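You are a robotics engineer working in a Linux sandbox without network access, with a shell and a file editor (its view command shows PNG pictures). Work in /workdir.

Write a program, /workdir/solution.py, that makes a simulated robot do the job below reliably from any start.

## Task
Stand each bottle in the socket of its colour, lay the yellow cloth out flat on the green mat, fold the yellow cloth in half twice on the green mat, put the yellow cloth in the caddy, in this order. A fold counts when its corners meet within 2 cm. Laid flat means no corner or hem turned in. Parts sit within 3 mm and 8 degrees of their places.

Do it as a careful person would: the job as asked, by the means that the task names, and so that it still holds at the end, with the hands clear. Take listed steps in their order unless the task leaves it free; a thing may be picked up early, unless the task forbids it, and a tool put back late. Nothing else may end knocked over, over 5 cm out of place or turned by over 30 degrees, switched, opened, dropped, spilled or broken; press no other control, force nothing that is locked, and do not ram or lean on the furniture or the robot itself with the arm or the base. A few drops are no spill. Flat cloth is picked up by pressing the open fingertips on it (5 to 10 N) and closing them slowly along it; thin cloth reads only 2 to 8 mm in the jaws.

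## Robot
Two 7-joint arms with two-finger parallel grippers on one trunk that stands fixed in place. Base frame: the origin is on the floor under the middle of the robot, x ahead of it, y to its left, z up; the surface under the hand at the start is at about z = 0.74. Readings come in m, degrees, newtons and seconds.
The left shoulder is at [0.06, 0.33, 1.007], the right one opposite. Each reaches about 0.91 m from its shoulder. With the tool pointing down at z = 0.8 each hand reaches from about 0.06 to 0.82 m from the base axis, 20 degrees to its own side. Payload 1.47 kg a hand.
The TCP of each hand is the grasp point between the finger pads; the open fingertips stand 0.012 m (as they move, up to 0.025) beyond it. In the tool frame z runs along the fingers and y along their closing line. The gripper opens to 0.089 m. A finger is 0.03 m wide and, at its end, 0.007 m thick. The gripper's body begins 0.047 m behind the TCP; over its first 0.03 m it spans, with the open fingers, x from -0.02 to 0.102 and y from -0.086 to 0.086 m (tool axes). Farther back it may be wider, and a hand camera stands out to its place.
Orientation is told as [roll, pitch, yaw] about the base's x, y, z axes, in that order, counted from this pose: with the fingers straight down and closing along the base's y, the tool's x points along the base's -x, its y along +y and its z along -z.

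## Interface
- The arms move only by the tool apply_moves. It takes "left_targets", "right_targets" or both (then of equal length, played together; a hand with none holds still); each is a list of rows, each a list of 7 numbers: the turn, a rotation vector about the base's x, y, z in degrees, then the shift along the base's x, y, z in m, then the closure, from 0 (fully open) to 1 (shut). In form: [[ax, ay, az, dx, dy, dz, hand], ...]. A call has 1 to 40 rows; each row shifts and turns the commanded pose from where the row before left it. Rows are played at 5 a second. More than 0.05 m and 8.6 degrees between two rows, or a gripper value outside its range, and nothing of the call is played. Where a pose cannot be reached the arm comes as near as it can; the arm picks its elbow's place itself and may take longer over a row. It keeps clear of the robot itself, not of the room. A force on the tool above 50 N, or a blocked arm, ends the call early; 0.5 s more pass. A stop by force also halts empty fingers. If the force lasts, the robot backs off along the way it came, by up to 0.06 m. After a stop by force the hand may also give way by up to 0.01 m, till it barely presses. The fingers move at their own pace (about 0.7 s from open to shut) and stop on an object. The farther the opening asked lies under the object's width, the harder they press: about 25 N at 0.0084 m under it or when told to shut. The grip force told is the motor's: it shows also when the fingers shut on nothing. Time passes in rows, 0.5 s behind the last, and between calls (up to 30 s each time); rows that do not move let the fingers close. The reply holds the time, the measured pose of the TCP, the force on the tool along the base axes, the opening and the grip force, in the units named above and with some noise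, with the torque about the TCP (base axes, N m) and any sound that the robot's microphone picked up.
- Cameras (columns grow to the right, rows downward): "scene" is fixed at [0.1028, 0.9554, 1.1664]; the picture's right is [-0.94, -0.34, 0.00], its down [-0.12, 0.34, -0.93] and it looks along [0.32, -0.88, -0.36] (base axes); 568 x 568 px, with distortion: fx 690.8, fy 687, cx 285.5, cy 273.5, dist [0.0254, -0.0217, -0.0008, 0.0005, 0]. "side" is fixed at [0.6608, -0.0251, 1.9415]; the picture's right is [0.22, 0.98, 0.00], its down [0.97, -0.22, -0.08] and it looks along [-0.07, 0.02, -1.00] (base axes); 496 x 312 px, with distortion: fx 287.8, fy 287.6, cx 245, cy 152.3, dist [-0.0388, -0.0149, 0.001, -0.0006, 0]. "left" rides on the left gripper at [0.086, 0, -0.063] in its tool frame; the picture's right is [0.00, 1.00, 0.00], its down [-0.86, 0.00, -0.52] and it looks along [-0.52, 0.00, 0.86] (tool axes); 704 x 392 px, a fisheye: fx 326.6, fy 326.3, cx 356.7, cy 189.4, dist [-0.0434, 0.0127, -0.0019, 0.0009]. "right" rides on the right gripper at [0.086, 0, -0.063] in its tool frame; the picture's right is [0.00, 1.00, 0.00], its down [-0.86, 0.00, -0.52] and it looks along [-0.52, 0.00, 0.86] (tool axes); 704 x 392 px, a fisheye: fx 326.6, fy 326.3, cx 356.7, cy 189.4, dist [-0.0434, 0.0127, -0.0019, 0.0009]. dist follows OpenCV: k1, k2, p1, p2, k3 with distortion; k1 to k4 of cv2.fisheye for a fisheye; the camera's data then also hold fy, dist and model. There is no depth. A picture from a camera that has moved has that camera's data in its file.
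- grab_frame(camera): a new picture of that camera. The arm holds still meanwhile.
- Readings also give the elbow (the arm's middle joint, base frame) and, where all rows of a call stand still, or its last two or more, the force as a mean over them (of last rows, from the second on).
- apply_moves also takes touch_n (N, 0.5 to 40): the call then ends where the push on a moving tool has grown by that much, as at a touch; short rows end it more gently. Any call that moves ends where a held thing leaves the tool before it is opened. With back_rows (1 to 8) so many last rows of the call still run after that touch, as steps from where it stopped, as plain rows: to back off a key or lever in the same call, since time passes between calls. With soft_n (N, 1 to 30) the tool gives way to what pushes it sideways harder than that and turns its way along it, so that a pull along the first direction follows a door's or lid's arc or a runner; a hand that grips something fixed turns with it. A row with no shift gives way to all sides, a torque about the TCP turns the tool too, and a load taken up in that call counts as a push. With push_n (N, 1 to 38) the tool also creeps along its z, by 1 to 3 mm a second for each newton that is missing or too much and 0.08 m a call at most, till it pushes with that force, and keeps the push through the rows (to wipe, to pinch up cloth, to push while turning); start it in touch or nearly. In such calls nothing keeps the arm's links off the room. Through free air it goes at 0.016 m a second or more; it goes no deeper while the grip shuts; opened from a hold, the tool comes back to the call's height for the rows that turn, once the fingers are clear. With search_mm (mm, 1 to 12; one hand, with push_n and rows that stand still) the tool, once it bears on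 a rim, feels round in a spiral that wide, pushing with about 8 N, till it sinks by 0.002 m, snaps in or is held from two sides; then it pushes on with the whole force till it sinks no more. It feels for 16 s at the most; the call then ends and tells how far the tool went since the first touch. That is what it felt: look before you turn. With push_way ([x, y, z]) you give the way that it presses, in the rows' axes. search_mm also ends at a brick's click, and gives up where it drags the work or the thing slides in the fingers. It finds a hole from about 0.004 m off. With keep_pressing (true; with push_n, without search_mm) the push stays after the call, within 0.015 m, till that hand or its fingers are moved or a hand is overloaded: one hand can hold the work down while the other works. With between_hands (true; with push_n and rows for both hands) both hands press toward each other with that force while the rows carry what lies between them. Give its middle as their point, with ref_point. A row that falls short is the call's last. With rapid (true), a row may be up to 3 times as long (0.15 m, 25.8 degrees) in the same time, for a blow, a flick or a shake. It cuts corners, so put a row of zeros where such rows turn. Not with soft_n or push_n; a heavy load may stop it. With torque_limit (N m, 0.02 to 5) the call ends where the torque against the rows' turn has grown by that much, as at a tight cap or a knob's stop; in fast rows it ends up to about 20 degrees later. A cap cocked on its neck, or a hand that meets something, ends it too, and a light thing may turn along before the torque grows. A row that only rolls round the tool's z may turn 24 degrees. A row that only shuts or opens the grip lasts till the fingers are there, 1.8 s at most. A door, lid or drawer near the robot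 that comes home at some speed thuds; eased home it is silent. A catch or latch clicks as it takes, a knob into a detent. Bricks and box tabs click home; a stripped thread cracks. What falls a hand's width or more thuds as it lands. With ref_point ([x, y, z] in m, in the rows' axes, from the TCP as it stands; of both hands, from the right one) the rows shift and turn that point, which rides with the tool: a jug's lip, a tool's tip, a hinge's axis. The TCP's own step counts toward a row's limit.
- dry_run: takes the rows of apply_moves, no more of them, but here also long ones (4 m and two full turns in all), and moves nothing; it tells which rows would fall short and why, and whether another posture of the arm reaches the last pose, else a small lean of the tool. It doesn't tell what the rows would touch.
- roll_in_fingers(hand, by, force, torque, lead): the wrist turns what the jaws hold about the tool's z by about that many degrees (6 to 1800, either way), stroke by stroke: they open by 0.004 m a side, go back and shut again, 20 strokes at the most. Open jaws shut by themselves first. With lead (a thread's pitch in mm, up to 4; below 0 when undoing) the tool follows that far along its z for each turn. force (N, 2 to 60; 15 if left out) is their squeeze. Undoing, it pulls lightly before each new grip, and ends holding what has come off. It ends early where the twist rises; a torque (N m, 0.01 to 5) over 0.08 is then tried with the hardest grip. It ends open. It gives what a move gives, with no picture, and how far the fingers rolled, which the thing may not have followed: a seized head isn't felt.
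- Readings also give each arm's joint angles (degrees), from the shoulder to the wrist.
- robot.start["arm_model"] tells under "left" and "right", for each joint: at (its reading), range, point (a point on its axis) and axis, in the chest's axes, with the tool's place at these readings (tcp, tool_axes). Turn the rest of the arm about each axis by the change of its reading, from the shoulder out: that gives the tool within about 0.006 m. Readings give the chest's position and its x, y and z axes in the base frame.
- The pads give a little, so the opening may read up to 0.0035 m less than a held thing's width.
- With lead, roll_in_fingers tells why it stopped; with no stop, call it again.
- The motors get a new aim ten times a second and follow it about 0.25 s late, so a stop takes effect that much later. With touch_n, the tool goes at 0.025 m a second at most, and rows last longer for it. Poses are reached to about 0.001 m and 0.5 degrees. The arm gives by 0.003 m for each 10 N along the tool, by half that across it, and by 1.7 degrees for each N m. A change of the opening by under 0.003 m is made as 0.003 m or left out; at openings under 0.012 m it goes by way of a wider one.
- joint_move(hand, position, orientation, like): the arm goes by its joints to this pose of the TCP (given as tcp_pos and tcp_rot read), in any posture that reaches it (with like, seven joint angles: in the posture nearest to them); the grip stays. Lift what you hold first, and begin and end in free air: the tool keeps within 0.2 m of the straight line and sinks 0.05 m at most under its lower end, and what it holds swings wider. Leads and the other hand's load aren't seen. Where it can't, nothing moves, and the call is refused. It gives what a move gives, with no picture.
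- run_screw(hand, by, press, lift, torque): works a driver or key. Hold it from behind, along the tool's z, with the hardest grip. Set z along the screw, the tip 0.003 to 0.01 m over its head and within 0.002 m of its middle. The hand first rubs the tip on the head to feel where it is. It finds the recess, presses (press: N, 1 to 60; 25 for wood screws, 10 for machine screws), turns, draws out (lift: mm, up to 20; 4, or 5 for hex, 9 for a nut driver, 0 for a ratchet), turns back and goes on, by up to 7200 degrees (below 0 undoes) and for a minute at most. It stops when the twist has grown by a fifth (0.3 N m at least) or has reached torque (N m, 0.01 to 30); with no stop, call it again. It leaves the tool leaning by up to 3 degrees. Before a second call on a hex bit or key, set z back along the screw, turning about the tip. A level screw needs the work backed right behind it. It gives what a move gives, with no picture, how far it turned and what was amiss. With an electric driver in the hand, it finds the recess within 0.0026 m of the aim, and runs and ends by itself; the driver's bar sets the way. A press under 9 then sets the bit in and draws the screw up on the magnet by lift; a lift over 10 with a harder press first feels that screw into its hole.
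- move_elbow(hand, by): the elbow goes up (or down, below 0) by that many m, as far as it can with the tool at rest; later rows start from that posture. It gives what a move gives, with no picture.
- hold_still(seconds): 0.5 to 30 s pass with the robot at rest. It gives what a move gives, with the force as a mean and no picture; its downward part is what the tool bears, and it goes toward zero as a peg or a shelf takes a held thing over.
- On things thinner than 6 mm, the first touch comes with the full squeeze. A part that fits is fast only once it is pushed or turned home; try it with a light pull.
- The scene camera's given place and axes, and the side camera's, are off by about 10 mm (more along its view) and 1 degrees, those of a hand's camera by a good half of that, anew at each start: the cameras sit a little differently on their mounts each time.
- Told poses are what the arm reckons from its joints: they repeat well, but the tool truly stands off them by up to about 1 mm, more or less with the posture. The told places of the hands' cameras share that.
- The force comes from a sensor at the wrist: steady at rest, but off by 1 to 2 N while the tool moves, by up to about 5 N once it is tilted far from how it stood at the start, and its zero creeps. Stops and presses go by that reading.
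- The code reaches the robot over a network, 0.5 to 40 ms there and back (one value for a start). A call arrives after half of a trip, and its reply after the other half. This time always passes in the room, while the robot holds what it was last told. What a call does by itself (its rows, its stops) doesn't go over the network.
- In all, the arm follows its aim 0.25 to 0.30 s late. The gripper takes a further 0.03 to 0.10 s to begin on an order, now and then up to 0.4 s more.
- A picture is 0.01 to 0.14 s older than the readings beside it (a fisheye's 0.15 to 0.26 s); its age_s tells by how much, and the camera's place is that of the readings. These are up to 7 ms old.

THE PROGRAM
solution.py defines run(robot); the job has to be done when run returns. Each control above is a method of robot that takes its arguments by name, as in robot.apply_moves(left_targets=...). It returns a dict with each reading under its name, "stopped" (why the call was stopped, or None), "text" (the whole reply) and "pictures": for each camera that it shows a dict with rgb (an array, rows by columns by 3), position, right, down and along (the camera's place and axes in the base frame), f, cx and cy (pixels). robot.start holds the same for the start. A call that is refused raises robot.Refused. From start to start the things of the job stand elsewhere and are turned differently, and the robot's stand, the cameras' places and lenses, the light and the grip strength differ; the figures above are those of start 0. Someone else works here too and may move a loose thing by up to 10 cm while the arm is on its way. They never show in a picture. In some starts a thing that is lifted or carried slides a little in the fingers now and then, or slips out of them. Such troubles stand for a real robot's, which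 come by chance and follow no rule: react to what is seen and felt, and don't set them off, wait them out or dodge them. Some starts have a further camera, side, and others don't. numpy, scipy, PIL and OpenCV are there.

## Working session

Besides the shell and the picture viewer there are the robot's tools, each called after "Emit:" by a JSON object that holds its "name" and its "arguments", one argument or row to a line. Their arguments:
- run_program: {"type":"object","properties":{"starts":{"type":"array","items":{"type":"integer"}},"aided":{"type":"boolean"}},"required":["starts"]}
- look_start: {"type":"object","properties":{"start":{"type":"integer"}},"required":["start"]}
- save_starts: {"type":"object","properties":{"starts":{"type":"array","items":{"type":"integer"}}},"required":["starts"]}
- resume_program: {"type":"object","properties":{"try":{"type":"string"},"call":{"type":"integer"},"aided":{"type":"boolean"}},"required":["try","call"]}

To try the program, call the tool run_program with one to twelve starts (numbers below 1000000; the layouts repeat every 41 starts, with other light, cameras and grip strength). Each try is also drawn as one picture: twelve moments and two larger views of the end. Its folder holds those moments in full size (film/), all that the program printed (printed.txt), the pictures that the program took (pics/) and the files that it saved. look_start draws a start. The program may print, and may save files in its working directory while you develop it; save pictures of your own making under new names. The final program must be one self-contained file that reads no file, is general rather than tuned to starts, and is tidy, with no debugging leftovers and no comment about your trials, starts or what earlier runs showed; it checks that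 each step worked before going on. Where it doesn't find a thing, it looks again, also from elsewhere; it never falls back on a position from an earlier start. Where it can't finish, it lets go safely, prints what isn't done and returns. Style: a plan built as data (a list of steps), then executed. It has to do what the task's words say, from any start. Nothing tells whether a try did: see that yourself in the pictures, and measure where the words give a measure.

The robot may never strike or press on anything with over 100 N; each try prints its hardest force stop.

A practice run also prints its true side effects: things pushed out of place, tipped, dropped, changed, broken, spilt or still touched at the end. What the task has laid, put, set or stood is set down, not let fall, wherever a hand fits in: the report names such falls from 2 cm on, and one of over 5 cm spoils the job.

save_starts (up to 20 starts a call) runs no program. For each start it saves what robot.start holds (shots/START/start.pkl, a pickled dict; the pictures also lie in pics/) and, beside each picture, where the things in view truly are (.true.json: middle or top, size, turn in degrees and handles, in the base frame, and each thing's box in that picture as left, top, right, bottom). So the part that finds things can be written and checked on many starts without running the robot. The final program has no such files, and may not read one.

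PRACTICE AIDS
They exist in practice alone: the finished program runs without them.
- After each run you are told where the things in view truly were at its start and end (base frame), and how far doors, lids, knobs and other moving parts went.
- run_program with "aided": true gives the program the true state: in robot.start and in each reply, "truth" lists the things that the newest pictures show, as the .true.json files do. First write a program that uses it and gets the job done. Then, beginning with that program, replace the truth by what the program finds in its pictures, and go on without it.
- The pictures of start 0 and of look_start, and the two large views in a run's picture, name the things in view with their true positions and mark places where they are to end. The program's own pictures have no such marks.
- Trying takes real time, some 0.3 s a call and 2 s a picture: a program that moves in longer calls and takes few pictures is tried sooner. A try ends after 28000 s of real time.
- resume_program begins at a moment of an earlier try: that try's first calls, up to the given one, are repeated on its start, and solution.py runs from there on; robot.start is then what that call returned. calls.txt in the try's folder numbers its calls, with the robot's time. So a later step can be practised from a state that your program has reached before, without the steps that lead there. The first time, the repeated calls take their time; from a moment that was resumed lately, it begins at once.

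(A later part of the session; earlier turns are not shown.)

```bash
cd /workdir/dev; cat src/50_spread.py src/60_fold.py src/70_plan.py
```

```text
# ---------------------------------------------------------------- handling the cloth

CORNER_GAP, CORNER_DEPTH = 0.045, 0.016
HANG = 0.35                                 # fingertips that high hold a hem with the cloth clear of the table


def obstacles(job):
    """Points on the bottles and along the caddy's rim."""
    corners = caddy_corners(job.caddy)
    rim = np.vstack([np.linspace(a, b, 25) for a, b in zip(corners, np.roll(corners, -1, axis=0))])
    return np.vstack([bottle_points(job.bottles), at(rim, RIM), at(rim, RIM / 2)])


def lane(job):
    """The y of the middle of the strip of the mat that the cloth is worked on."""
    left, right = job.mat[1][1], caddy_corners(job.caddy)[:, 1].max()
    return max(left - 0.03 - CLOTH / 2, right + 0.06 + CLOTH / 2)


def pinch_pose(hand, xy, yaw, gap, points):
    """The pose of the open fingertips on the table round xy that leans least, or None."""
    for lean in sorted(range(-36, 37, 4), key=abs):
        pose = Pose(at(xy + heading(yaw) * np.clip(lean / 15, -1, 1) * 0.008, 0.015 * abs(np.sin(np.radians(lean)))),
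                    yaw, lean * heading(yaw), gap)
        if slack(hand, pose) > 0.002 and yaw_fits(hand, pose) and clearance(pose, points) > 0.004:
            return pose
    return None


def press(job, poses, force, onward=()):
    """Sets the fingertips on the cloth with that force, the elbows placed for the stations that follow."""
    arms = job.arms
    if None in poses.values():
        raise Trouble("the hands can't get at the cloth")
    arms.travel({h: above(h, p) for h, p in poses.items()})
    for hand, pose in poses.items():
        arms.tuck(hand, [pose, *(station[hand] for station in onward)])
    arms.go({h: [p.shifted(0.05 * UP), p.shifted(0.014 * UP)] for h, p in poses.items()})
    arms.go({h: p.shifted(0.003 * UP) for h, p in poses.items()}, step=0.004, touch_n=3)
    arms.play({h: [[0] * 6 + [p.gap]] * 3 for h, p in poses.items()}, push_n=force, push_way=[0, 0, -1])


def pinch(job, poses, onward=()):
    """Presses the open fingertips on the cloth and closes them slowly along it."""
    press(job, poses, 7.5, onward)
    gaps = (*np.arange(max(p.gap for p in poses.values()) - 0.004, 0.011, -0.004), 0.0)
    job.arms.play({h: [[0] * 6 + [gap] for gap in gaps] for h in poses}, push_n=7.5, push_way=[0, 0, -1])
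    if not all(job.arms.holds(h) for h in poses):
        raise Trouble("the fingers missed the cloth")


def carry(job, stations, **options):
    """Takes the hands that hold the cloth through these stations."""
    hands = list(stations[0])
    job.arms.go({h: [reachable(h, replace(s[h], gap=0.0)) for s in stations] for h in hands}, **options)
    if job.arms.lost or not all(job.arms.holds(h) for h in hands):
        raise Trouble("the cloth slipped from the fingers")


def drape(job, hand):
    """Lifts the cloth clear with one hand and lays it down lengthwise in the lane."""
    pose, near, y = job.arms.pose(hand), job.mat[0][0], lane(job) - 0.08 * (hand == "right")
    tips = (at(pose.tip, max(pose.tip[2] - TABLE, 0.3)), at((near + 0.06, y), 0.47), at((near + 0.09, y), 0.34),
            at((near + 0.3, y + 0.02), 0.025))
    job.aim, job.laid_by = vec(near + 0.17, y), []
    carry(job, [{hand: Pose(tip, pose.yaw)} for tip in tips], step=0.03)
    job.arms.set_gap([hand], 0.03, rest=1)


# ---------------------------------------------------------------- spreading the cloth

@dataclass
class Grasp:
    """Both hands' poses at two corners of the cloth, and their yaws once it hangs between them."""
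    poses: dict
    yaws: dict
    corners: tuple
    worth: float


def corner_poses(hand, corner, turn, points):
    """Ways to pinch a corner that is then to be turned by about so much: (cost, pose, yaw at the end)."""
    for end in (90.0 * SIDE[hand], 270.0 * SIDE[hand]):
        for skew in (0, -15, 15, -30, 30):
            centre = corner.place + CORNER_DEPTH * corner.inward
            pose = pinch_pose(hand, centre, end - turn + skew, CORNER_GAP, points)
            if pose:
                yield abs(skew) / 60 + (norm(pose.lean) / 36) ** 2 + 0.3 * (abs(end) > 180), pose, end


def plan_grasp(job, cloth):
    """The most promising two corners that the hands can pinch, or None."""
    points, corners = obstacles(job), [c for c in cloth.corners() if c.promise > -1]
    options = []
    for first, second in permutations(corners, 2):
        held = [any(norm(corner.place - xy) < 0.07 for xy in job.laid_by) for corner in (first, second)]
        worth = first.promise + second.promise + cloth.hem_promise(first, second) - 4 * all(held)
        options += [(worth, first, second, 1), (worth - 1.0, second, first, -1)]
    best = None
    for worth, right, left, face in sorted(options, key=lambda o: -o[0]):
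        swing = wrap(90 - bearing(left.place - right.place))
        if abs(swing) > 115 or (best and worth < best.worth):
            continue
        ways = []
        for hand, corner in zip(HANDS, (left, right)):
            turn = swing + wrap(90 + 90 * face - bearing(corner.inward) - swing, -45 * face * SIDE[hand])
            ways.append(list(corner_poses(hand, corner, turn, points)))
        for (a, p, p_end), (b, q, q_end) in sorted(((x, y) for x in ways[0] for y in ways[1]), key=lambda w: w[0][0] + w[1][0]):
            if min(clearance(p, gripper_points(q)), clearance(q, gripper_points(p))) > 0.02:
                value = worth - a - b - (swing / 115) ** 2
                if not best or value > best.worth:
                    best = Grasp({"left": p, "right": q}, {"left": p_end, "right": q_end}, (left, right), value)
                break
    return best


def between_hands(yaws, x, y, span, height, turn=0, roll=0, lean=0):
    """Poses for the hands that hold a hem across the table: turned outward, leaning inward and back."""
    return {h: reachable(h, Pose(at((x, y + SIDE[h] * span / 2), height), yaws[h] + SIDE[h] * turn,
                                 vec(-lean, -SIDE[h] * roll), 0.0)) for h in HANDS}


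def spread(job, grasp):
    """Lifts the cloth by two corners, draws it taut, and pulls it onto the table over the front edge."""
    arms, near, y = job.arms, job.mat[0][0], lane(job)
    pinch(job, grasp.poses, [between_hands(grasp.yaws, 0.40, y, span, HANG, roll=28) for span in (0.2, 0.38)])
    hem = grasp.poses["left"].tip - grasp.poses["right"].tip
    eased = {h: arms.pose(h).shifted(-0.015 * SIDE[h] * unit(hem)) for h in HANDS}
    carry(job, [{h: p.shifted(lift * UP) for h, p in eased.items()} for lift in (0.02, 0.08)], step=0.03)
    span = np.clip(norm(hem) - 0.04, 0.19, 0.3)
    carry(job, [between_hands(grasp.yaws, 0.40, y, span, HANG, roll=28)])
    carry(job, [between_hands(grasp.yaws, 0.40, y, 0.44, HANG, roll=28)], step=0.003, touch_n=2)
    span = norm(arms.pose("left").tip - arms.pose("right").tip) - 0.008
    y += max(span - CLOTH, 0) / 3
    depth = CLOTH + 0.035 if span < CLOTH + 0.02 else 0.8 * CLOTH
    job.aim = vec(near + depth - CLOTH / 2, y)
    stations = [(-0.05, HANG - 0.03, 0, 28, 0), (-0.05, min(depth, CLOTH) - 0.10, 0, 28, 0), (0.07, 0.11, 20, 20, 5),
                (depth - 0.10, 0.05, 40, 15, 15), (depth - 0.01, 0.017, 45, 15, 15)]
    carry(job, [between_hands(grasp.yaws, near + x, y, span, *rest) for x, *rest in stations], step=0.03)
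    job.laid_by = [arms.pose(h).tip[:2] for h in HANDS]
    arms.set_gap(HANDS, 0.022, rest=1)
    arms.go({h: reachable(h, arms.pose(h).shifted(vec(0.012, 0.012 * SIDE[h], 0.06))) for h in HANDS}, step=0.02)


def shake_out(job):
    """Lifts the cloth by one spot near its rim and lays it down anew."""
    cloth, points = job.cloth, obstacles(job)
    corners = sorted(cloth.corners(), key=lambda c: -c.promise)
    turn = len(job.spreads) % max(len(corners), 1)
    spots = [(c.place + CORNER_DEPTH * c.inward, bearing(c.inward)) for c in corners[turn:] + corners[:turn]]
    spots += [(cloth.middle, bearing_) for bearing_ in (0, 45, 90, 135)]
    poses = ((hand, pinch_pose(hand, xy, wrap(way + 90 + flip, 180 * SIDE[hand]), CORNER_GAP, points))
             for xy, way in spots for hand in HANDS for flip in (0, 180))
    hand, pose = next(((h, p) for h, p in poses if p), ("left", None))
    job.rest(OTHER[hand])
    pinch(job, {hand: pose})
    drape(job, hand)


def draw_back(job, length):
    """Presses on the two near corners and draws the cloth toward the robot, so that the far ones trail out flat."""
    cloth, box = job.cloth, job.cloth.box()
    left, right = sorted(box[np.argsort(box[:, 0])[:2]], key=lambda corner: -corner[1])
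    way = across(unit(left - right))
    poses = {h: reachable(h, Pose(at(corner + 0.035 * unit(cloth.middle - corner)), bearing(way * -1) + 90 * SIDE[h], gap=0.0))
             for h, corner in zip(HANDS, (left, right))}
    press(job, poses, 3)
    job.arms.play({h: [[0, 0, 0, *(way * length / 8), 0, 0]] * 8 for h in HANDS}, push_n=3, push_way=[0, 0, -1])


def iron(job, corner, flaw):
    """Holds the cloth down with one fingertip while the other one, as the hand opens, strokes a corner out."""
    arms, inward, points = job.arms, unit(job.cloth.middle - corner), obstacles(job)
    stroke = min(2 * flaw + 0.028, 0.072)
    holding, yaws = corner + (stroke + 0.014) * inward, bearing(inward) + np.arange(-630, 631, 180)
    ends = ((hand, pinch_pose(hand, holding - (0.012 + stroke) / 2 * inward, yaw, 0.012 + stroke, points))
            for hand in HANDS for yaw in sorted(yaws, key=lambda y: abs(y - arms.pose(hand).yaw)))
    hand, end = next(((h, p) for h, p in ends if p), ("left", None))
    job.rest(OTHER[hand])
    job.rise(hand, height=HOVER)
    press(job, {hand: end and end.shifted(np.append(stroke / 2 * inward, 0), gap=0.012)}, 6)
    rows = [[0, 0, 0, *(-0.002 * inward), 0, gap] for gap in np.arange(0.016, end.gap + 0.001, 0.004)]
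    arms.play({hand: rows}, push_n=6, push_way=[0, 0, -1])


def flatten(job):
    """Does what brings the cloth nearer to lying flat."""
    cloth = job.cloth
    if cloth.fits(CLOTH, CLOTH, 0.025, 0.02, 0.045) and job.touch_ups < 3:
        job.touch_ups += 1
        flawed = [(corner, flaw) for corner, flaw in cloth.corner_flaws() if flaw > 0.007]
        room = min(cloth.box()[:, 0].min() - job.mat[0][0] - 0.006, 0.045)
        if room > 0.015 and job.touch_ups == 1:
            draw_back(job, room)
        else:
            for corner, flaw in flawed:
                iron(job, corner, flaw)
        return
    if cloth.area > 0.93 * CLOTH ** 2:
        job.laid_by = []
    job.touch_ups = 0
    job.spreads.append(cloth.area)
    stuck = len(job.spreads) > 3 and max(job.spreads[-3:]) < min(job.spreads[-4] + 0.03 * CLOTH ** 2, 0.93 * CLOTH ** 2)
    grasp = None if stuck else plan_grasp(job, cloth)
    if grasp:
        spread(job, grasp)
    else:
        job.spreads += [0.0] * 3
        shake_out(job)


def on_mat(job):
    box = job.cloth.box()
    return ((box > job.mat[0] - 0.008) & (box < job.mat[1] + 0.008)).all()


def lies_flat(job):
    """The more has been tried, the less is asked of the corners' tips."""
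    flaw = 0.008 + 0.001 * job.touch_ups + min(0.001 * len(job.spreads), 0.005)
    return on_mat(job) and job.cloth.fits(CLOTH, CLOTH, 0.010, 0.014, flaw)


# ---------------------------------------------------------------- folding the cloth

# The way of the fingertips that pulls two hanging halves over the front edge onto the mat: x from it, height, lean.
LAY = ((-0.05, 0.16, 0), (-0.05, 0.06, 0), (0.01, 0.04, 20), (0.07, 0.025, 35), (0.195, 0.016, 40))


def midline(cloth):
    """The middles of the right and the left side of the cloth's box."""
    box = cloth.box()
    middles = (box + np.roll(box, 1, axis=0)) / 2
    right = np.argmin(middles[:, 1])
    return middles[right], middles[right - 2]


def leave_fold(job, hands, gap, back):
    """Opens with the lower finger staying where it is, and draws the fingers out from the fold."""
    arms, ways = job.arms, {}
    for hand in hands:
        pose = arms.pose(hand)
        rising = pose.axes[:, 1] * np.sign(pose.axes[2, 1])
        ways[hand] = pose.shifted(rising * gap / 2, gap=gap)
    arms.play({h: [[0, 0, 0, *(p.tip - arms.pose(h).tip) / 2, gap]] * 2 for h, p in ways.items()})
    arms.go({h: [reachable(h, p.shifted(back + rise * UP)) for rise in (0.005, 0.08)] for h, p in ways.items()}, step=0.03)


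def fold_first(job):
    """Lifts the cloth by both ends of its midline and pulls the two halves onto the mat together."""
    arms, near, points = job.arms, job.mat[0][0], obstacles(job)
    right, left = midline(job.cloth)
    way = unit(left - right)
    pinch(job, {"left": pinch_pose("left", left - 0.025 * way, bearing(way), 0.05, points),
                "right": pinch_pose("right", right + 0.025 * way, bearing(way) - 180, 0.05, points)})
    span = norm(arms.pose("left").tip[:2] - arms.pose("right").tip[:2]) - 0.002
    yaws = {h: 90.0 * SIDE[h] for h in HANDS}
    carry(job, [between_hands(yaws, *(left + right) / 2, span, LAY[0][1])], step=0.025)
    job.aim = vec(near + 0.12, lane(job))
    carry(job, [between_hands(yaws, near + x, lane(job), span, height, lean=lean) for x, height, lean in LAY], step=0.025)
    leave_fold(job, HANDS, 0.024, vec(0.035, 0, 0))


def fold_second(job):
    """Lifts the strip by its middle, turns it and pulls its halves onto the mat together."""
    right, left = midline(job.cloth)
    job.rest("right")
    pose = pinch_pose("left", (left + right) / 2, bearing(left - right) + 90, 0.055, obstacles(job))
    pinch(job, {"left": pose})
    carry(job, [{"left": pose.shifted(LAY[0][1] * UP)}], step=0.02)
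    near, y = job.mat[0][0], job.mat[1][1] - 0.13
    job.aim = vec(near + 0.12, y)
    carry(job, [{"left": Pose(at((near + x, y), height), 90.0, vec(-lean, 0))} for x, height, lean in LAY], step=0.02)
    leave_fold(job, ["left"], 0.03, vec(0.035, 0, 0))


def folded_once(job):
    return on_mat(job) and job.cloth.fits(CLOTH / 2, CLOTH, 0.012, np.array([0.012, 0.012, 0.018, 0.018]), 0.012)


def folded_twice(job):
    return on_mat(job) and job.cloth.fits(CLOTH / 2, CLOTH / 2, 0.012, 0.016, 0.014)


# ---------------------------------------------------------------- into the caddy

def scoop(job):
    """Slides the lower finger under the last fold, shuts the upper one on it and lifts."""
    arms, hand, box = job.arms, "left", job.cloth.box()
    middles = (box + np.roll(box, 1, axis=0)) / 2
    k = np.argmax(middles[:, 0])
    out = unit(across(box[k - 1] - box[k]))
    hold = Pose(vec(0, 0, 0), bearing(out) + 90, -40 * out)
    rising = hold.axes[:, 1] * np.sign(hold.axes[2, 1])

    def lower_finger(beyond, height, gap):
        return replace(hold, tip=at(middles[k] + beyond * out, height) + rising * gap / 2, gap=gap)

    job.rest("right")
    arms.travel({hand: [above(hand, lower_finger(0.025, 0, 0.035)), lower_finger(0.025, 0.03, 0.035), lower_finger(0.018, 0.007, 0.035)]})
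    arms.go({hand: lower_finger(-0.018, 0.005, 0.035)}, step=0.008)
    arms.go({hand: replace(lower_finger(-0.024, 0.009, 0.004), gap=0.0)}, step=0.004)
    carry(job, [{hand: replace(hold, tip=at(middles[k] - back * out, height), lean=-lean * out)}
                for back, height, lean in ((0.05, 0.06, 25), (0.10, 0.19, 0))], step=0.02)


def plan_entry(job, hand):
    """The way of the hand that sweeps the hanging cloth into the tray over a free wall."""
    points, options = bottle_points(job.bottles), []
    for wall in FREE_WALLS:
        edge, way = in_caddy(job.caddy, wall), -turned(unit(wall), job.caddy[2])
        depth = norm(wall) + 0.058
        for yaw in bearing(way) + 90 + np.arange(-720, 721, 180):
            for lean in (20, 10, 0, -10, -20):
                stations = ((-0.025, 0.155, 0), (0.02, 0.125, 10), (0.09, 0.065, 20), (depth - 0.025, 0.035, (20 + lean) / 2), (depth, 0.024, lean))
                poses = [reachable(hand, Pose(at(edge + d * way, height), yaw, -tilt * way, 0.0)) for d, height, tilt in stations]
                room = min(clearance(replace(p, gap=0.02), points) for p in poses)
                if room > 0.006 and all(yaw_fits(hand, p) for p in poses):
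                    cost = (0.01 * norm(poses[-1].lean + 20 * way) + 0.001 * abs(yaw - 90) - 10 * min(room, 0.015)
                            - 10 * norm(wall) - min(p.tip[1] for p in poses))
                    options.append((cost, poses))
    if not options:
        raise Trouble("the hand can't get into the tray")
    return min(options, key=lambda o: o[0])[1]


def stow(job):
    arms, hand = job.arms, "left"
    poses = plan_entry(job, hand)
    scoop(job)
    job.aim = job.caddy[:2]
    carry(job, [{hand: p} for p in (above(hand, arms.pose(hand), 0.30), above(hand, poses[0], 0.30), poses[0])], step=0.03)
    carry(job, [{hand: p} for p in poses[1:]], step=0.015)
    arms.set_gap([hand], 0.02, rest=1)
    arms.go({hand: [replace(above(hand, poses[-1], h), gap=0.02) for h in (0.06, 0.2)]}, step=0.015)


def stowed(job):
    inside = abs(turned(job.cloth.outline - job.caddy[:2], -job.caddy[2])) < TRAY + 0.004
    return bottles_stand(job) and job.cloth.whole and inside.all()


# ---------------------------------------------------------------- the plan

@dataclass(frozen=True)
class Step:
    name: str
    do: Callable                            # one try at it
    done: Callable                          # whether it has worked, by what was last seen
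    tries: int


PLAN = (
    Step("stand each bottle in its socket", stand_bottle, bottles_stand, 20),
    Step("make room for the cloth", make_room, has_room, 5),
    Step("lay the cloth out flat", flatten, lies_flat, 20),
    Step("fold the cloth in half", fold_first, folded_once, 6),
    Step("fold the cloth in half again", fold_second, folded_twice, 5),
    Step("put the caddy back in its place", put_caddy_back, caddy_is_back, 5),
    Step("put the cloth in the caddy", stow, stowed, 4),
)


def let_go_safely(job, failures):
    """Sets down what the hands hold and takes them up."""
    arms = job.arms
    last = next((h for h in HANDS if arms.holds(h)), "left")
    for hand in (OTHER[last], last):
        pose = arms.pose(hand)
        with suppress(*failures):
            if hand == last and arms.holds(hand):
                if arms.gap(hand) > 0.018:
                    arms.go({hand: replace(pose, tip=at(pose.tip, RIM))}, step=0.005, touch_n=4)
                elif pose.tip[2] > TABLE + 0.04:
                    job.rest(OTHER[hand])
                    drape(job, hand)
        with suppress(*failures):
            if arms.asked_gap[hand] == 0:
                arms.set_gap([hand], min(arms.gap(hand) + 0.02, OPEN), rest=1)
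            job.rise(hand)


def look_over(job, failures):
    """Looks for what is not known, and at the cloth once the bottles stand. Tells whether all was found."""
    for _ in range(4):
        try:
            if len(job.bottles) < len(BOTTLES):
                survey(job)
            if bottles_stand(job):
                job.look_at_cloth()
            return True
        except failures as trouble:
            print(f"Looking again: {trouble}")
            let_go_safely(job, failures)
    return False


def next_step(job, index):
    """Goes on past the steps that have worked, or back to one whose result is gone."""
    if not bottles_stand(job):
        return 0
    while index < len(PLAN) and PLAN[index].done(job):
        index += 1
    while 0 < index < len(PLAN) and not PLAN[index - 1].done(job):
        index -= 1
    return index


def run(robot):
    job, failures = Job(robot), (Trouble, robot.Refused)
    index, tries = 0, Counter()
    while look_over(job, failures):
        index = next_step(job, index)
        if index == len(PLAN) or tries[index] == PLAN[index].tries:
            break
        tries[index] += 1
        try:
            PLAN[index].do(job)
        except failures as trouble:
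            print(f"Trouble at '{PLAN[index].name}': {trouble}")
            let_go_safely(job, failures)
    for step in PLAN[index:]:
        print(f"Not done: {step.name}")
```

```bash
cd /workdir/dev; cat src/40_bottles.py src/45_room.py; cat dbg.py rep.py res.py v3.py u9.py smoke.py
```

```text
# ---------------------------------------------------------------- the bottles

LOW_CARRY, HIGH_CARRY = 0.035, 0.135        # lifts that clear the caddy's rim, and the other bottles


def bottle_points(places, without=None):
    """Points all over these bottles."""
    shapes = [circles(at(xy, FLOOR), UP, np.vstack([b.profile[1::2], (b.top, 0.002)]), 12)[0]
              for b, xy in places.items() if b != without]
    return np.vstack([np.zeros((0, 3)), *shapes])


@dataclass
class Hold:
    """A hand round an upright bottle at xy, leaning about its closing line."""
    bottle: Bottle
    xy: np.ndarray
    yaw: float
    lean: float

    def pose(self, lift=0.0, shut=False):
        pose = Pose(vec(0, 0, 0), self.yaw, self.lean * heading(self.yaw), 0.0 if shut else 2 * self.bottle.radius + 0.016)
        return replace(pose, tip=at(self.xy, max(FLOOR + self.bottle.top - 0.040, 0.068) + lift) + TIP * pose.axes[:, 2])

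    def toward(self, other, t):
        return replace(self, xy=self.xy + t * (other.xy - self.xy), yaw=self.yaw + t * (other.yaw - self.yaw))


def plan_carry(job, bottle, lift):
    """The hand and its holds at the bottle and at the socket that leave the most room, or None."""
    source, target = job.bottles[bottle], in_caddy(job.caddy, bottle.socket)
    others = bottle_points(job.bottles, bottle)
    if lift < HIGH_CARRY and any(to_segment(xy, source, target) < b.radius + bottle.radius + 0.008
                                 for b, xy in job.bottles.items() if b != bottle):
        return None
    options = []
    for hand in HANDS:
        astray = max(abs(y - np.clip(y, *OWN_SIDE[hand])) for y in (source[1], target[1]))
        for lean in (0, -12, 12, -24, 24):
            ends = []
            for xy in (source, target):
                holds = [Hold(bottle, xy, yaw * SIDE[hand], lean) for yaw in range(0, 360, 15)]
                holds = [h for h in holds if yaw_fits(hand, h.pose(), 50) and slack(hand, h.pose(lift)) > 0.004]
                ends.append([(min(clearance(h.pose(), others), 0.012), h) for h in holds])
            options += [(min(a, b) + 0.1 * (a + b) - 2e-5 * abs(p.yaw - q.yaw) - 2e-4 * abs(lean) - 0.2 * astray
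                         - 1e-5 * abs(p.yaw - easy_yaw(hand, source)), hand, p, q)
                        for a, p in ends[0] for b, q in ends[1] if min(a, b) > 0.002]
    for _, hand, grasp, seat in sorted(options, key=lambda o: -o[0])[:40]:
        way = (replace(grasp.toward(seat, t).pose(lift), gap=2 * bottle.radius) for t in np.linspace(0, 1, 10))
        if all(clearance(pose, others) > 0.004 for pose in way):
            return hand, grasp, seat, lift
    return None


def seated(job, bottle):
    return bottle in job.bottles and norm(job.bottles[bottle] - in_caddy(job.caddy, bottle.socket)) < 0.005


def grips(arms, hand, bottle):
    return abs(arms.gap(hand) - 2 * bottle.radius) < 0.004


def take_bottle(job, hand, grasp, way):
    """Looks at the bottle once more from over it and grips it. Gives the hold."""
    arms, bottle = job.arms, grasp.bottle
    job.rest(OTHER[hand])
    job.rise(hand, height=HOVER)
    arms.travel({hand: above(hand, grasp.pose())}, rest=2)
    xy, share = fit_bottle([arms.look(hand)], bottle, job.bottles.pop(bottle))
    if share < 0.35 or norm(xy - grasp.xy) > 0.006:
        raise Trouble(f"the {bottle.name} bottle is not where it was")
    grasp = replace(grasp, xy=xy)
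    arms.tuck(hand, [grasp.pose(), *way])
    arms.go({hand: [above(hand, grasp.pose(), HOVER - 0.015), grasp.pose(0.04), grasp.pose()]}, step=0.01, touch_n=5)
    if arms.touched:
        raise Trouble(f"the hand met something at the {bottle.name} bottle")
    arms.set_gap([hand], 0.0)
    if not grips(arms, hand, bottle):
        raise Trouble(f"the fingers missed the {bottle.name} bottle")
    return grasp


def leave_bottle(job, hand, hold):
    """Opens, rises and looks where the bottle stands."""
    arms, pose = job.arms, replace(job.arms.pose(hand), gap=hold.pose().gap)
    arms.set_gap([hand], pose.gap, rest=2)
    arms.go({hand: [pose.shifted(0.04 * UP), above(hand, pose, max(HOVER, pose.tip[2] - TABLE + 0.04))]}, step=0.02, rest=2)
    xy, share = fit_bottle([arms.look(hand)], hold.bottle, hold.xy)
    if share > 0.35:
        job.bottles[hold.bottle] = xy


def carry_bottle(job, hand, grasp, seat, lift):
    """Takes the bottle over its socket, gently and feeling for it. Gives the share of the way that it came."""
    arms, way = job.arms, seat.xy - grasp.xy
    arms.go({hand: grasp.pose(lift, True)}, step=0.012)
    legs = int(max(norm(way) / 0.035, abs(seat.yaw - grasp.yaw) / 40)) + 1
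    for leg in range(legs):
        if arms.touched or not grips(arms, hand, grasp.bottle):
            break
        arms.go({hand: grasp.toward(seat, (leg + 1) / legs).pose(lift, True)}, step=0.005, touch_n=2.5)
    return np.clip((arms.pose(hand).tcp[:2] - grasp.xy) @ way / (way @ way), 0, 1)


def stand_bottle(job):
    """Stands the bottle that is easiest to get at in its socket."""
    arms, waiting = job.arms, [b for b in job.bottles if not seated(job, b)]
    plans = (plan_carry(job, b, lift) for lift in (LOW_CARRY, HIGH_CARRY) for b in waiting)
    hand, grasp, seat, lift = next(filter(None, plans), (None,) * 4)
    if hand is None:
        raise Trouble("the hands can't get at any bottle")
    grasp = take_bottle(job, hand, grasp, [grasp.pose(lift), seat.pose(lift), seat.pose(), above(hand, seat.pose())])
    share, length = carry_bottle(job, hand, grasp, seat, lift), norm(seat.xy - grasp.xy)
    if (1 - share) * length < 0.005:
        arms.go({hand: seat.pose(-0.004, True)}, step=0.004, touch_n=4)
        if arms.pose(hand).tip[2] > seat.pose(0.015).tip[2] and grips(arms, hand, seat.bottle):
            arms.play({hand: [[0] * 7] * 3}, push_n=8, push_way=[0, 0, -1], search_mm=6)
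        leave_bottle(job, hand, seat)
        return
    room = TRAY - grasp.bottle.radius - 0.006
    share = max(share - 0.01 / length * arms.touched, 0)
    while share > 0 and (abs(turned(grasp.toward(seat, share).xy - job.caddy[:2], -job.caddy[2])) > room).any():
        share = max(share - 0.02, 0)
    spot = grasp.toward(seat, share)
    if arms.holds(hand):
        arms.go({hand: spot.pose(lift + 0.004, True)}, step=0.005)
        arms.go({hand: spot.pose(-0.004, True)}, step=0.004, touch_n=3)
    leave_bottle(job, hand, spot)
    raise Trouble(f"the {spot.bottle.name} bottle slid in the fingers")


def bottles_stand(job):
    return all(seated(job, bottle) for bottle in BOTTLES)


# ---------------------------------------------------------------- making room

FREE_WALLS = (vec(-0.107, 0.0), vec(0.0, 0.118))        # the middles of the tray's walls that no socket stands at
CADDY_WEIGHT = vec(0.06, -0.05)                         # its centre of mass with the bottles in their sockets
LANE_WIDTH = CLOTH + 0.10


def wall_grips(job, way):
    """Hands and poses astride a wall of the tray, in line with the caddy's weight, the best first."""
    local = turned(way, -job.caddy[2])
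    wall = max(FREE_WALLS, key=lambda w: abs(unit(w) @ local))
    normal = unit(wall)
    in_line = CADDY_WEIGHT + local * ((wall - CADDY_WEIGHT) @ normal) / (local @ normal)
    bottles, options = bottle_points(job.bottles), []
    for along in np.linspace(-0.07, 0.07, 15):
        spot = wall + along * across(normal)
        tip = at(in_caddy(job.caddy, spot), RIM - 0.015)
        near_cloth = job.cloth.covers(tip[:2] + 0.025 * heading(np.arange(0, 360, 30))).any()
        for hand in HANDS:
            for yaw in bearing(across(normal)) + job.caddy[2] + np.arange(-720, 720, 180):
                pose = Pose(tip, yaw, gap=0.022)
                ends = (pose, pose.shifted(np.append(way, 0)))
                if yaw_fits(hand, pose, 40) and all(slack(hand, p) > 0 for p in ends) and clearance(pose, bottles) > 0.006:
                    astray = max(abs(p.tip[1] - np.clip(p.tip[1], *OWN_SIDE[hand])) for p in ends)
                    cost = norm(spot - in_line) + astray + 0.1 * near_cloth + 1e-4 * abs(yaw - easy_yaw(hand, tip))
                    options.append((cost, hand, pose))
    return [option[1:] for option in sorted(options, key=lambda o: o[0])]


def slide_caddy(job, way):
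    """Takes the caddy by its wall, slides it that far and looks where it has come to."""
    arms, grips_found = job.arms, wall_grips(job, way)
    if not grips_found:
        raise Trouble("the hands can't get at the caddy's wall")
    hand, pose = grips_found[0]
    job.rest(OTHER[hand])
    job.rise(hand, height=HOVER)
    end = pose.shifted(np.append(way, 0))
    arms.tuck(hand, [above(hand, pose), pose, end])
    arms.go({hand: [above(hand, pose), pose.shifted(0.03 * UP)]})
    arms.go({hand: pose}, step=0.005, touch_n=4)
    if arms.touched:
        raise Trouble("the hand met something at the caddy's wall")
    arms.set_gap([hand], 0.0)
    job.bottles = {}
    arms.go({hand: replace(end, gap=0.0)}, step=0.006, rest=1)
    arms.set_gap([hand], pose.gap)
    arms.go({hand: [end.shifted(0.04 * UP), above(hand, end)]})
    caddy = job.caddy + np.append(way, 0)
    views = [job.look_from(hand, in_caddy(caddy, (0.04, -0.04)), yaw=yaw) for yaw in (150, 220)]
    job.caddy, _ = fit_caddy(views, caddy)
    places = {bottle: fit_bottle(views, bottle, in_caddy(job.caddy, bottle.socket)) for bottle in BOTTLES}
    job.bottles = {bottle: xy for bottle, (xy, share) in places.items() if share > 0.35}


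def room_wanted(job):
    """How far to the right the caddy has to go to leave the cloth a lane."""
    ys = caddy_corners(job.caddy)[:, 1]
    return min(ys.max() - (job.mat[1][1] - LANE_WIDTH), ys.min() - job.mat[0][1] + 0.003)


def make_room(job):
    slide_caddy(job, vec(0, -room_wanted(job)))


def has_room(job):
    return bottles_stand(job) and room_wanted(job) < 0.012


def put_caddy_back(job):
    slide_caddy(job, (job.home - job.caddy)[:2])


def caddy_is_back(job):
    return bottles_stand(job) and folded_twice(job) and norm((job.home - job.caddy)[:2]) < 0.015


# ---- development logging (not part of the final program)
import time as _time, pickle as _pickle
_play, _look = Arms.play, Arms.look
_T0 = _time.time()
def _log_play(self, rows, **options):
    t = _time.time(); guess = {}
    for h, r in rows.items():
        q = self.angles(h); tcp, ax = self.chain[h].solve(q)[:2]
        for row in r:
            tcp = tcp + row[3:6]; ax = Rotation.from_rotvec(row[:3], degrees=True).as_matrix() @ ax; q = self.chain[h].track(q, tcp, ax)
        guess[h] = self.chain[h].solve(q)[3][1][1:].round(2)
    try:
        _play(self, rows, **options)
    finally:
        L = self.reply
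        x = [l[:100] for l in L['text'].split('\n') if not any(l.startswith(k) for k in ('time_s', 'left_', 'right_', 'chest', 'stops so', 'hardest press', 'left joints allow', 'right joints allow')) and 'as was asked' not in l]
        if VERBOSE or x:
            print('   . n%d t%.1f r%.0f' % (len(next(iter(rows.values()))), L['time_s'], _time.time() - t),
                  *['%s%s y%.0f l%s F%s g%.1f b%s p%s' % (h[0], self.pose(h).tip.round(4).tolist(), self.pose(h).yaw, self.pose(h).lean.round().tolist(), L[h + '_force'], L[h + '_finger_gap'] * 1000, self.chain[h].solve(self.angles(h))[3][1][1:].round(2), guess[h]) for h in rows],
                  'TOUCH' if self.touched else '', *x)
def _log_look(self, hand):
    r = self.robot.grab_frame(camera=hand)
    self.truth = r.get('truth')
    self.count = getattr(self, 'count', 0) + 1
    v = View(r['pictures'][hand], self.mount[hand]); v.truth = self.truth; v.number = self.count
    if SAVE:
        _pickle.dump(dict(picture=r['pictures'][hand], hand=hand, mount=self.mount[hand].copy(), truth=self.truth, t=self.reply['time_s'],
                          state={k: x for k, x in self.reply.items() if k not in ('pictures', 'truth')}), open('v%03d.pkl' % self.count, 'wb'))
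    return v
_tuck = Arms.tuck
def _log_tuck(self, hand, way):
    q = self.angles(hand); t = _time.time(); t0 = self.reply['time_s']
    n = _tuck(self, hand, way)
    if VERBOSE and self.reply['time_s'] != t0:
        print('   . tuck', hand, q.round().tolist(), self.angles(hand).round().tolist(), self.chain[hand].solve(self.angles(hand))[3].round(2).tolist(), 't%.1f r%.0f' % (self.reply['time_s'], _time.time() - t), self.reply['stopped'] or '')
    return n
Arms.tuck = _log_tuck
Arms.play, Arms.look = _log_play, _log_look
VERBOSE, SAVE = True, True
def true_thing(truth, name):
    if isinstance(truth, dict): truth = truth.get('things', truth)
    return next((t for t in truth or [] if t['name'] == name), None)
def spy(arms, cam='scene'):
    r = arms.robot.grab_frame(camera=cam)
    c = true_thing(r.get('truth'), 'yellow cloth')
    if c: print('   CLOTH', c['own_corners'], c['lies_open'], c['top_z'])
    return c

import sys as _sys
class _Quiet:
    """sends everything to log.txt; only lines that start with # are printed"""
    def __init__(self): self.f = open('log.txt', 'w'); self.out = _sys.stdout; self.line = ''
    def write(self, s):
        self.f.write(s); self.f.flush(); self.line += s
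        while '\n' in self.line:
            l, self.line = self.line.split('\n', 1)
            if l.startswith(('#', 'Not done')): self.out.write(l + '\n'); self.out.flush()
    def flush(self): pass
_sys.stdout = _Quiet()
np.set_printoptions(suppress=True, precision=4, linewidth=200)
def revive(robot, run):
    """a Job with the mounts and caddy of an earlier run"""
    import glob, re
    job = Job(robot)
    for f in sorted(glob.glob('/workdir/runs/%s/v*.pkl' % run))[8:]:
        d = _pickle.load(open(f, 'rb')); job.arms.mount[d['hand']][:] = d['mount']
    return job
def which(robot, runs):
    """the earlier run that this resumed one continues"""
    import os
    s = os.getcwd().split('start')[-1]
    return next(r for r in runs if r.endswith('start' + s))
# ---- reports for development
import os as _os
START=int(_os.getcwd().split('start')[-1]); VAR=START//41
NAMES={'blue':'bike wash bottle','green':'wet lube bottle','orange':'chain cleaner bottle','white':'dry lube bottle','purple':'frame polish bottle','red':'tyre sealant bottle'}
_lac=Job.look_at_cloth; LAST=['start']
def _rep(job):
    n0=getattr(job.arms,'count',0)
    _lac(job); c=job.cloth; t=true_thing(job.arms.truth,'yellow cloth')
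    o='# look %d%s %s A%.2f'%(job.arms.count,'+'*((job.arms.count-n0)//2-1),LAST[0],c.area/CLOTH**2)
    if c.area>0.9*CLOTH**2 or LAST[0][:4] in('fold','stow','put_'): o+=' box %s f%d'%(' '.join('%d'%round(x*1000) for x in c.sides()),round(c.flaw()*1000))
    if t:
        k=np.array(t['own_corners']); P=[(i,j) for i in range(4) for j in range(i)]
        d=np.sort([norm(k[i]-k[j]) for i,j in P]); e=np.sort([norm((k[i]-k[j])[:2]) for i,j in P]); I=lambda v:' '.join('%d'%round(x*1000) for x in v)
        o+=' |%.2f z %s'%(t['lies_open'],I(k[:,2]-0.74))
        if LAST[0]=='fold_first': o+=' d %s'%I(d[:2])
        elif LAST[0] in('fold_second','stow','put_caddy_back'): o+=' d %s xy %s'%(I(d[-1:]),I(e[-1:]))
        elif t['lies_open']>0.9: o+=' d %s'%I(d[[0,1,4,5]])
    print(o+' t%d'%job.arms.reply['time_s'])
Job.look_at_cloth=_rep
def _named(f):
    def g(job,*a):
        LAST[0]=f.__name__; print('==',f.__name__,'call?',job.arms.reply['time_s'])
        try: return f(job,*a)
        except Trouble as e: print('# TROUBLE',f.__name__,str(e)[:70],'t%d'%job.arms.reply['time_s']); raise
    g.__name__=f.__name__; return g
_spread=spread
def spread(job,g):
    LAST[0]='spread'; t=true_thing(job.arms.truth,'yellow cloth')
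    if t:
        k=np.array(t['own_corners'])[:,:2]; LAST[0]+='(%s)'%','.join('%d'%np.argmin(norm(k-c.place))+('' if norm(k-c.place).min()<0.012 else '?') for c in g.corners)
    _spread(job,g)
draw_back=_named(draw_back); iron=_named(iron); shake_out=_named(shake_out)
_survey=survey
def survey(job):
    try: _survey(job)
    except Trouble as e: print('# TROUBLE survey',e,[b.name for b in job.bottles]); raise
def replan(): 
    global PLAN
    PLAN=tuple(replace(s,do=_named(globals()[s.do.__name__]),done=globals()[s.done.__name__]) for s in PLAN)
_run=run
def run(robot):
    replan(); _run(robot); print('# real %.0f'%(_time.time()-_T0))
def bottles_stand(job): return True
def resumed(robot, run):
    """a Job as the run had it"""
    import glob
    job=revive(robot,run); job.arms.truth=None
    ds=[_pickle.load(open(f,'rb')) for f in sorted(glob.glob('/workdir/runs/%s/v*.pkl'%run))[:8]]
    views=[View(d['picture'],job.arms.mount[d['hand']]) for d in ds]
    job.caddy=job.home=fit_caddy(views,spot_caddy(views[:2]))[0]; job.mat=find_mat(views[:2]); job.bottles=find_bottles(views[2:],job.caddy[:2],0.3)
    job.aim=vec(job.mat[0][0]+0.13,lane(job))
    return job
def snap(job):
    r=job.arms.robot.grab_frame(camera='scene'); c=true_thing(r.get('truth'),'yellow cloth')
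    if c: print('# ',(np.array(c['own_corners'])-job.arms.pose('left').tip).round(3).tolist())
RUN=int(_os.getcwd().split('/')[-1].split('_')[0]) if _os.getcwd().split('/')[-1][0].isdigit() else 0
def snap(job,tag):
    r=job.arms.robot.grab_frame(camera='scene'); c=true_thing(r.get('truth'),'yellow cloth'); p=job.arms.pose('left')
    if c: print('# ',tag,'g%.1f'%(job.arms.gap('left')*1000),*[','.join('%d'%round(1000*x) for x in k-p.tip) for k in np.array(c['own_corners'])])
def swung(pose,lean):
    turn=Rotation.from_rotvec([0,lean,0],degrees=True)*Rotation.from_matrix(pose.axes@FINGERS_DOWN)
    along=turn.apply(-UP); l=unit(along[:2])*np.degrees(np.arccos(-along[2]))
    level=Rotation.from_rotvec([-l[1],l[0],0],degrees=True)*turn
    return replace(pose,lean=l,yaw=wrap(bearing(level.apply([1.,0,0])),pose.yaw))
def run(robot):
    inset,gap,tilt=0.018,0.062,38
    job=resumed(robot,'045_start%d'%START); job.look_at_cloth(); LAST[0]='fold_second'
    right, left = midline(job.cloth); way=unit(left-right); out=-across(way)
    job.rest("right")
    pose = pinch_pose("left", (left + right) / 2+(0.078-inset)*out, bearing(way) + 90, gap, obstacles(job))
    pinch(job, {"left": pose}); snap(job,'pinch')
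    carry(job, [{"left": pose.shifted(0.22 * UP, lean=tilt*out)}], step=0.02)
    near, y = job.mat[0][0], job.mat[1][1] - 0.15
    stations=[(-0.06,0.22,0)]+[(-0.06,0.06,0)]+list(LAY[2:-1])+[(0.25,0.02,35)]
    def st(x,height,lean):
        return {"left": swung(Pose(at((near + x, y), height), 90.0, vec(0, -tilt)),lean)}
    carry(job, [st(*s) for s in stations[:2]], step=0.02); snap(job,'edge')
    carry(job, [st(*s) for s in stations[2:]], step=0.02); snap(job,'laid'); print('#',job.arms.pose('left'))
    leave_fold(job, ["left"], 0.03, np.append(-0.035*unit(job.arms.pose('left').lean),0))
    job.look_at_cloth()
# cloth only; variants of the spread's release
def bottles_stand(job): return len(job.bottles)==6
def has_room(job): return True
def caddy_is_back(job): return folded_twice(job)
PLAN=tuple(replace(s,tries=n) for s,n in zip(PLAN,(0,0,4,1,1)))
V=VAR%3
def spread0(job, grasp):
    arms, near, y = job.arms, job.mat[0][0], lane(job)
    pinch(job, grasp.poses, [between_hands(grasp.yaws, 0.40, y, span, HANG, roll=28) for span in (0.2, 0.38)])
    hem = grasp.poses["left"].tip - grasp.poses["right"].tip
    eased = {h: arms.pose(h).shifted(-0.015 * SIDE[h] * unit(hem)) for h in HANDS}
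    carry(job, [{h: p.shifted(lift * UP) for h, p in eased.items()} for lift in (0.02, 0.08)], step=0.03)
    span = np.clip(norm(hem) - 0.04, 0.19, 0.3)
    carry(job, [between_hands(grasp.yaws, 0.40, y, span, HANG, roll=28)])
    carry(job, [between_hands(grasp.yaws, 0.40, y, 0.44, HANG, roll=28)], step=0.003, touch_n=2)
    span = norm(arms.pose("left").tip - arms.pose("right").tip) - 0.008
    print('# span %.3f'%span, [round(arms.gap(h)*1000,1) for h in HANDS])
    y += max(span - CLOTH, 0) / 3
    depth = CLOTH + 0.035 if span < CLOTH + 0.02 else 0.8 * CLOTH
    job.aim = vec(near + depth - CLOTH / 2, y)
    stations = [(-0.05, HANG - 0.03, 0, 28, 0), (-0.05, min(depth, CLOTH) - 0.10, 0, 28, 0), (0.07, 0.11, 20, 20, 5)]
    if V==0: stations += [(depth - 0.10, 0.05, 40, 15, 15), (depth - 0.01, 0.017, 45, 15, 15)]
    if V==1: stations += [(depth - 0.10, 0.06, 40, 10, -5), (depth - 0.02, 0.03, 45, 0, -25), (depth - 0.03, 0.014, 45, 0, -30)]
    if V==2: stations += [(depth - 0.10, 0.06, 30, 10, -10), (depth - 0.02, 0.035, 35, -5, -35), (depth - 0.02, 0.022, 35, -5, -40)]
    carry(job, [between_hands(grasp.yaws, near + x, y, span, *rest) for x, *rest in stations], step=0.03)
    job.laid_by = [arms.pose(h).tip[:2] for h in HANDS]
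    if V==0:
        arms.set_gap(HANDS, 0.022, rest=1)
        arms.go({h: reachable(h, arms.pose(h).shifted(vec(0.012, 0.012 * SIDE[h], 0.06))) for h in HANDS}, step=0.02)
    else:
        arms.set_gap(HANDS, 0.04, rest=1)
        arms.go({h: reachable(h, arms.pose(h).shifted(vec(0, 0, 0.06))) for h in HANDS}, step=0.02)
_spread=spread0
# smoke.py RUN [n]: runs solution.py on the stand-in with that run's pictures, until they are used up
import os,sys,runpy,traceback
from mock import *
rr=sys.argv[1]; r=Mock(); r.frames=[pickle.load(open(f,'rb')) for f in sorted(glob.glob('/workdir/runs/%s/v*.pkl'%rr))]
if len(sys.argv)>2: r.frames=r.frames[:8*(len(sys.argv)<4)]+[r.frames[int(n)+k] for n in sys.argv[2].split(',') for k in (-2,-1)]
os.makedirs('/tmp/smoke_start'+rr.split('start')[1],exist_ok=True); os.chdir('/tmp/smoke_start'+rr.split('start')[1])
try: runpy.run_path('/workdir/solution.py')['run'](r)
except IndexError as e:
    if 'pop from empty' not in str(e): traceback.print_exc()
print('# smoke: calls',r.calls,'tucks',r.tucks,'out %.2f'%r.out)
```

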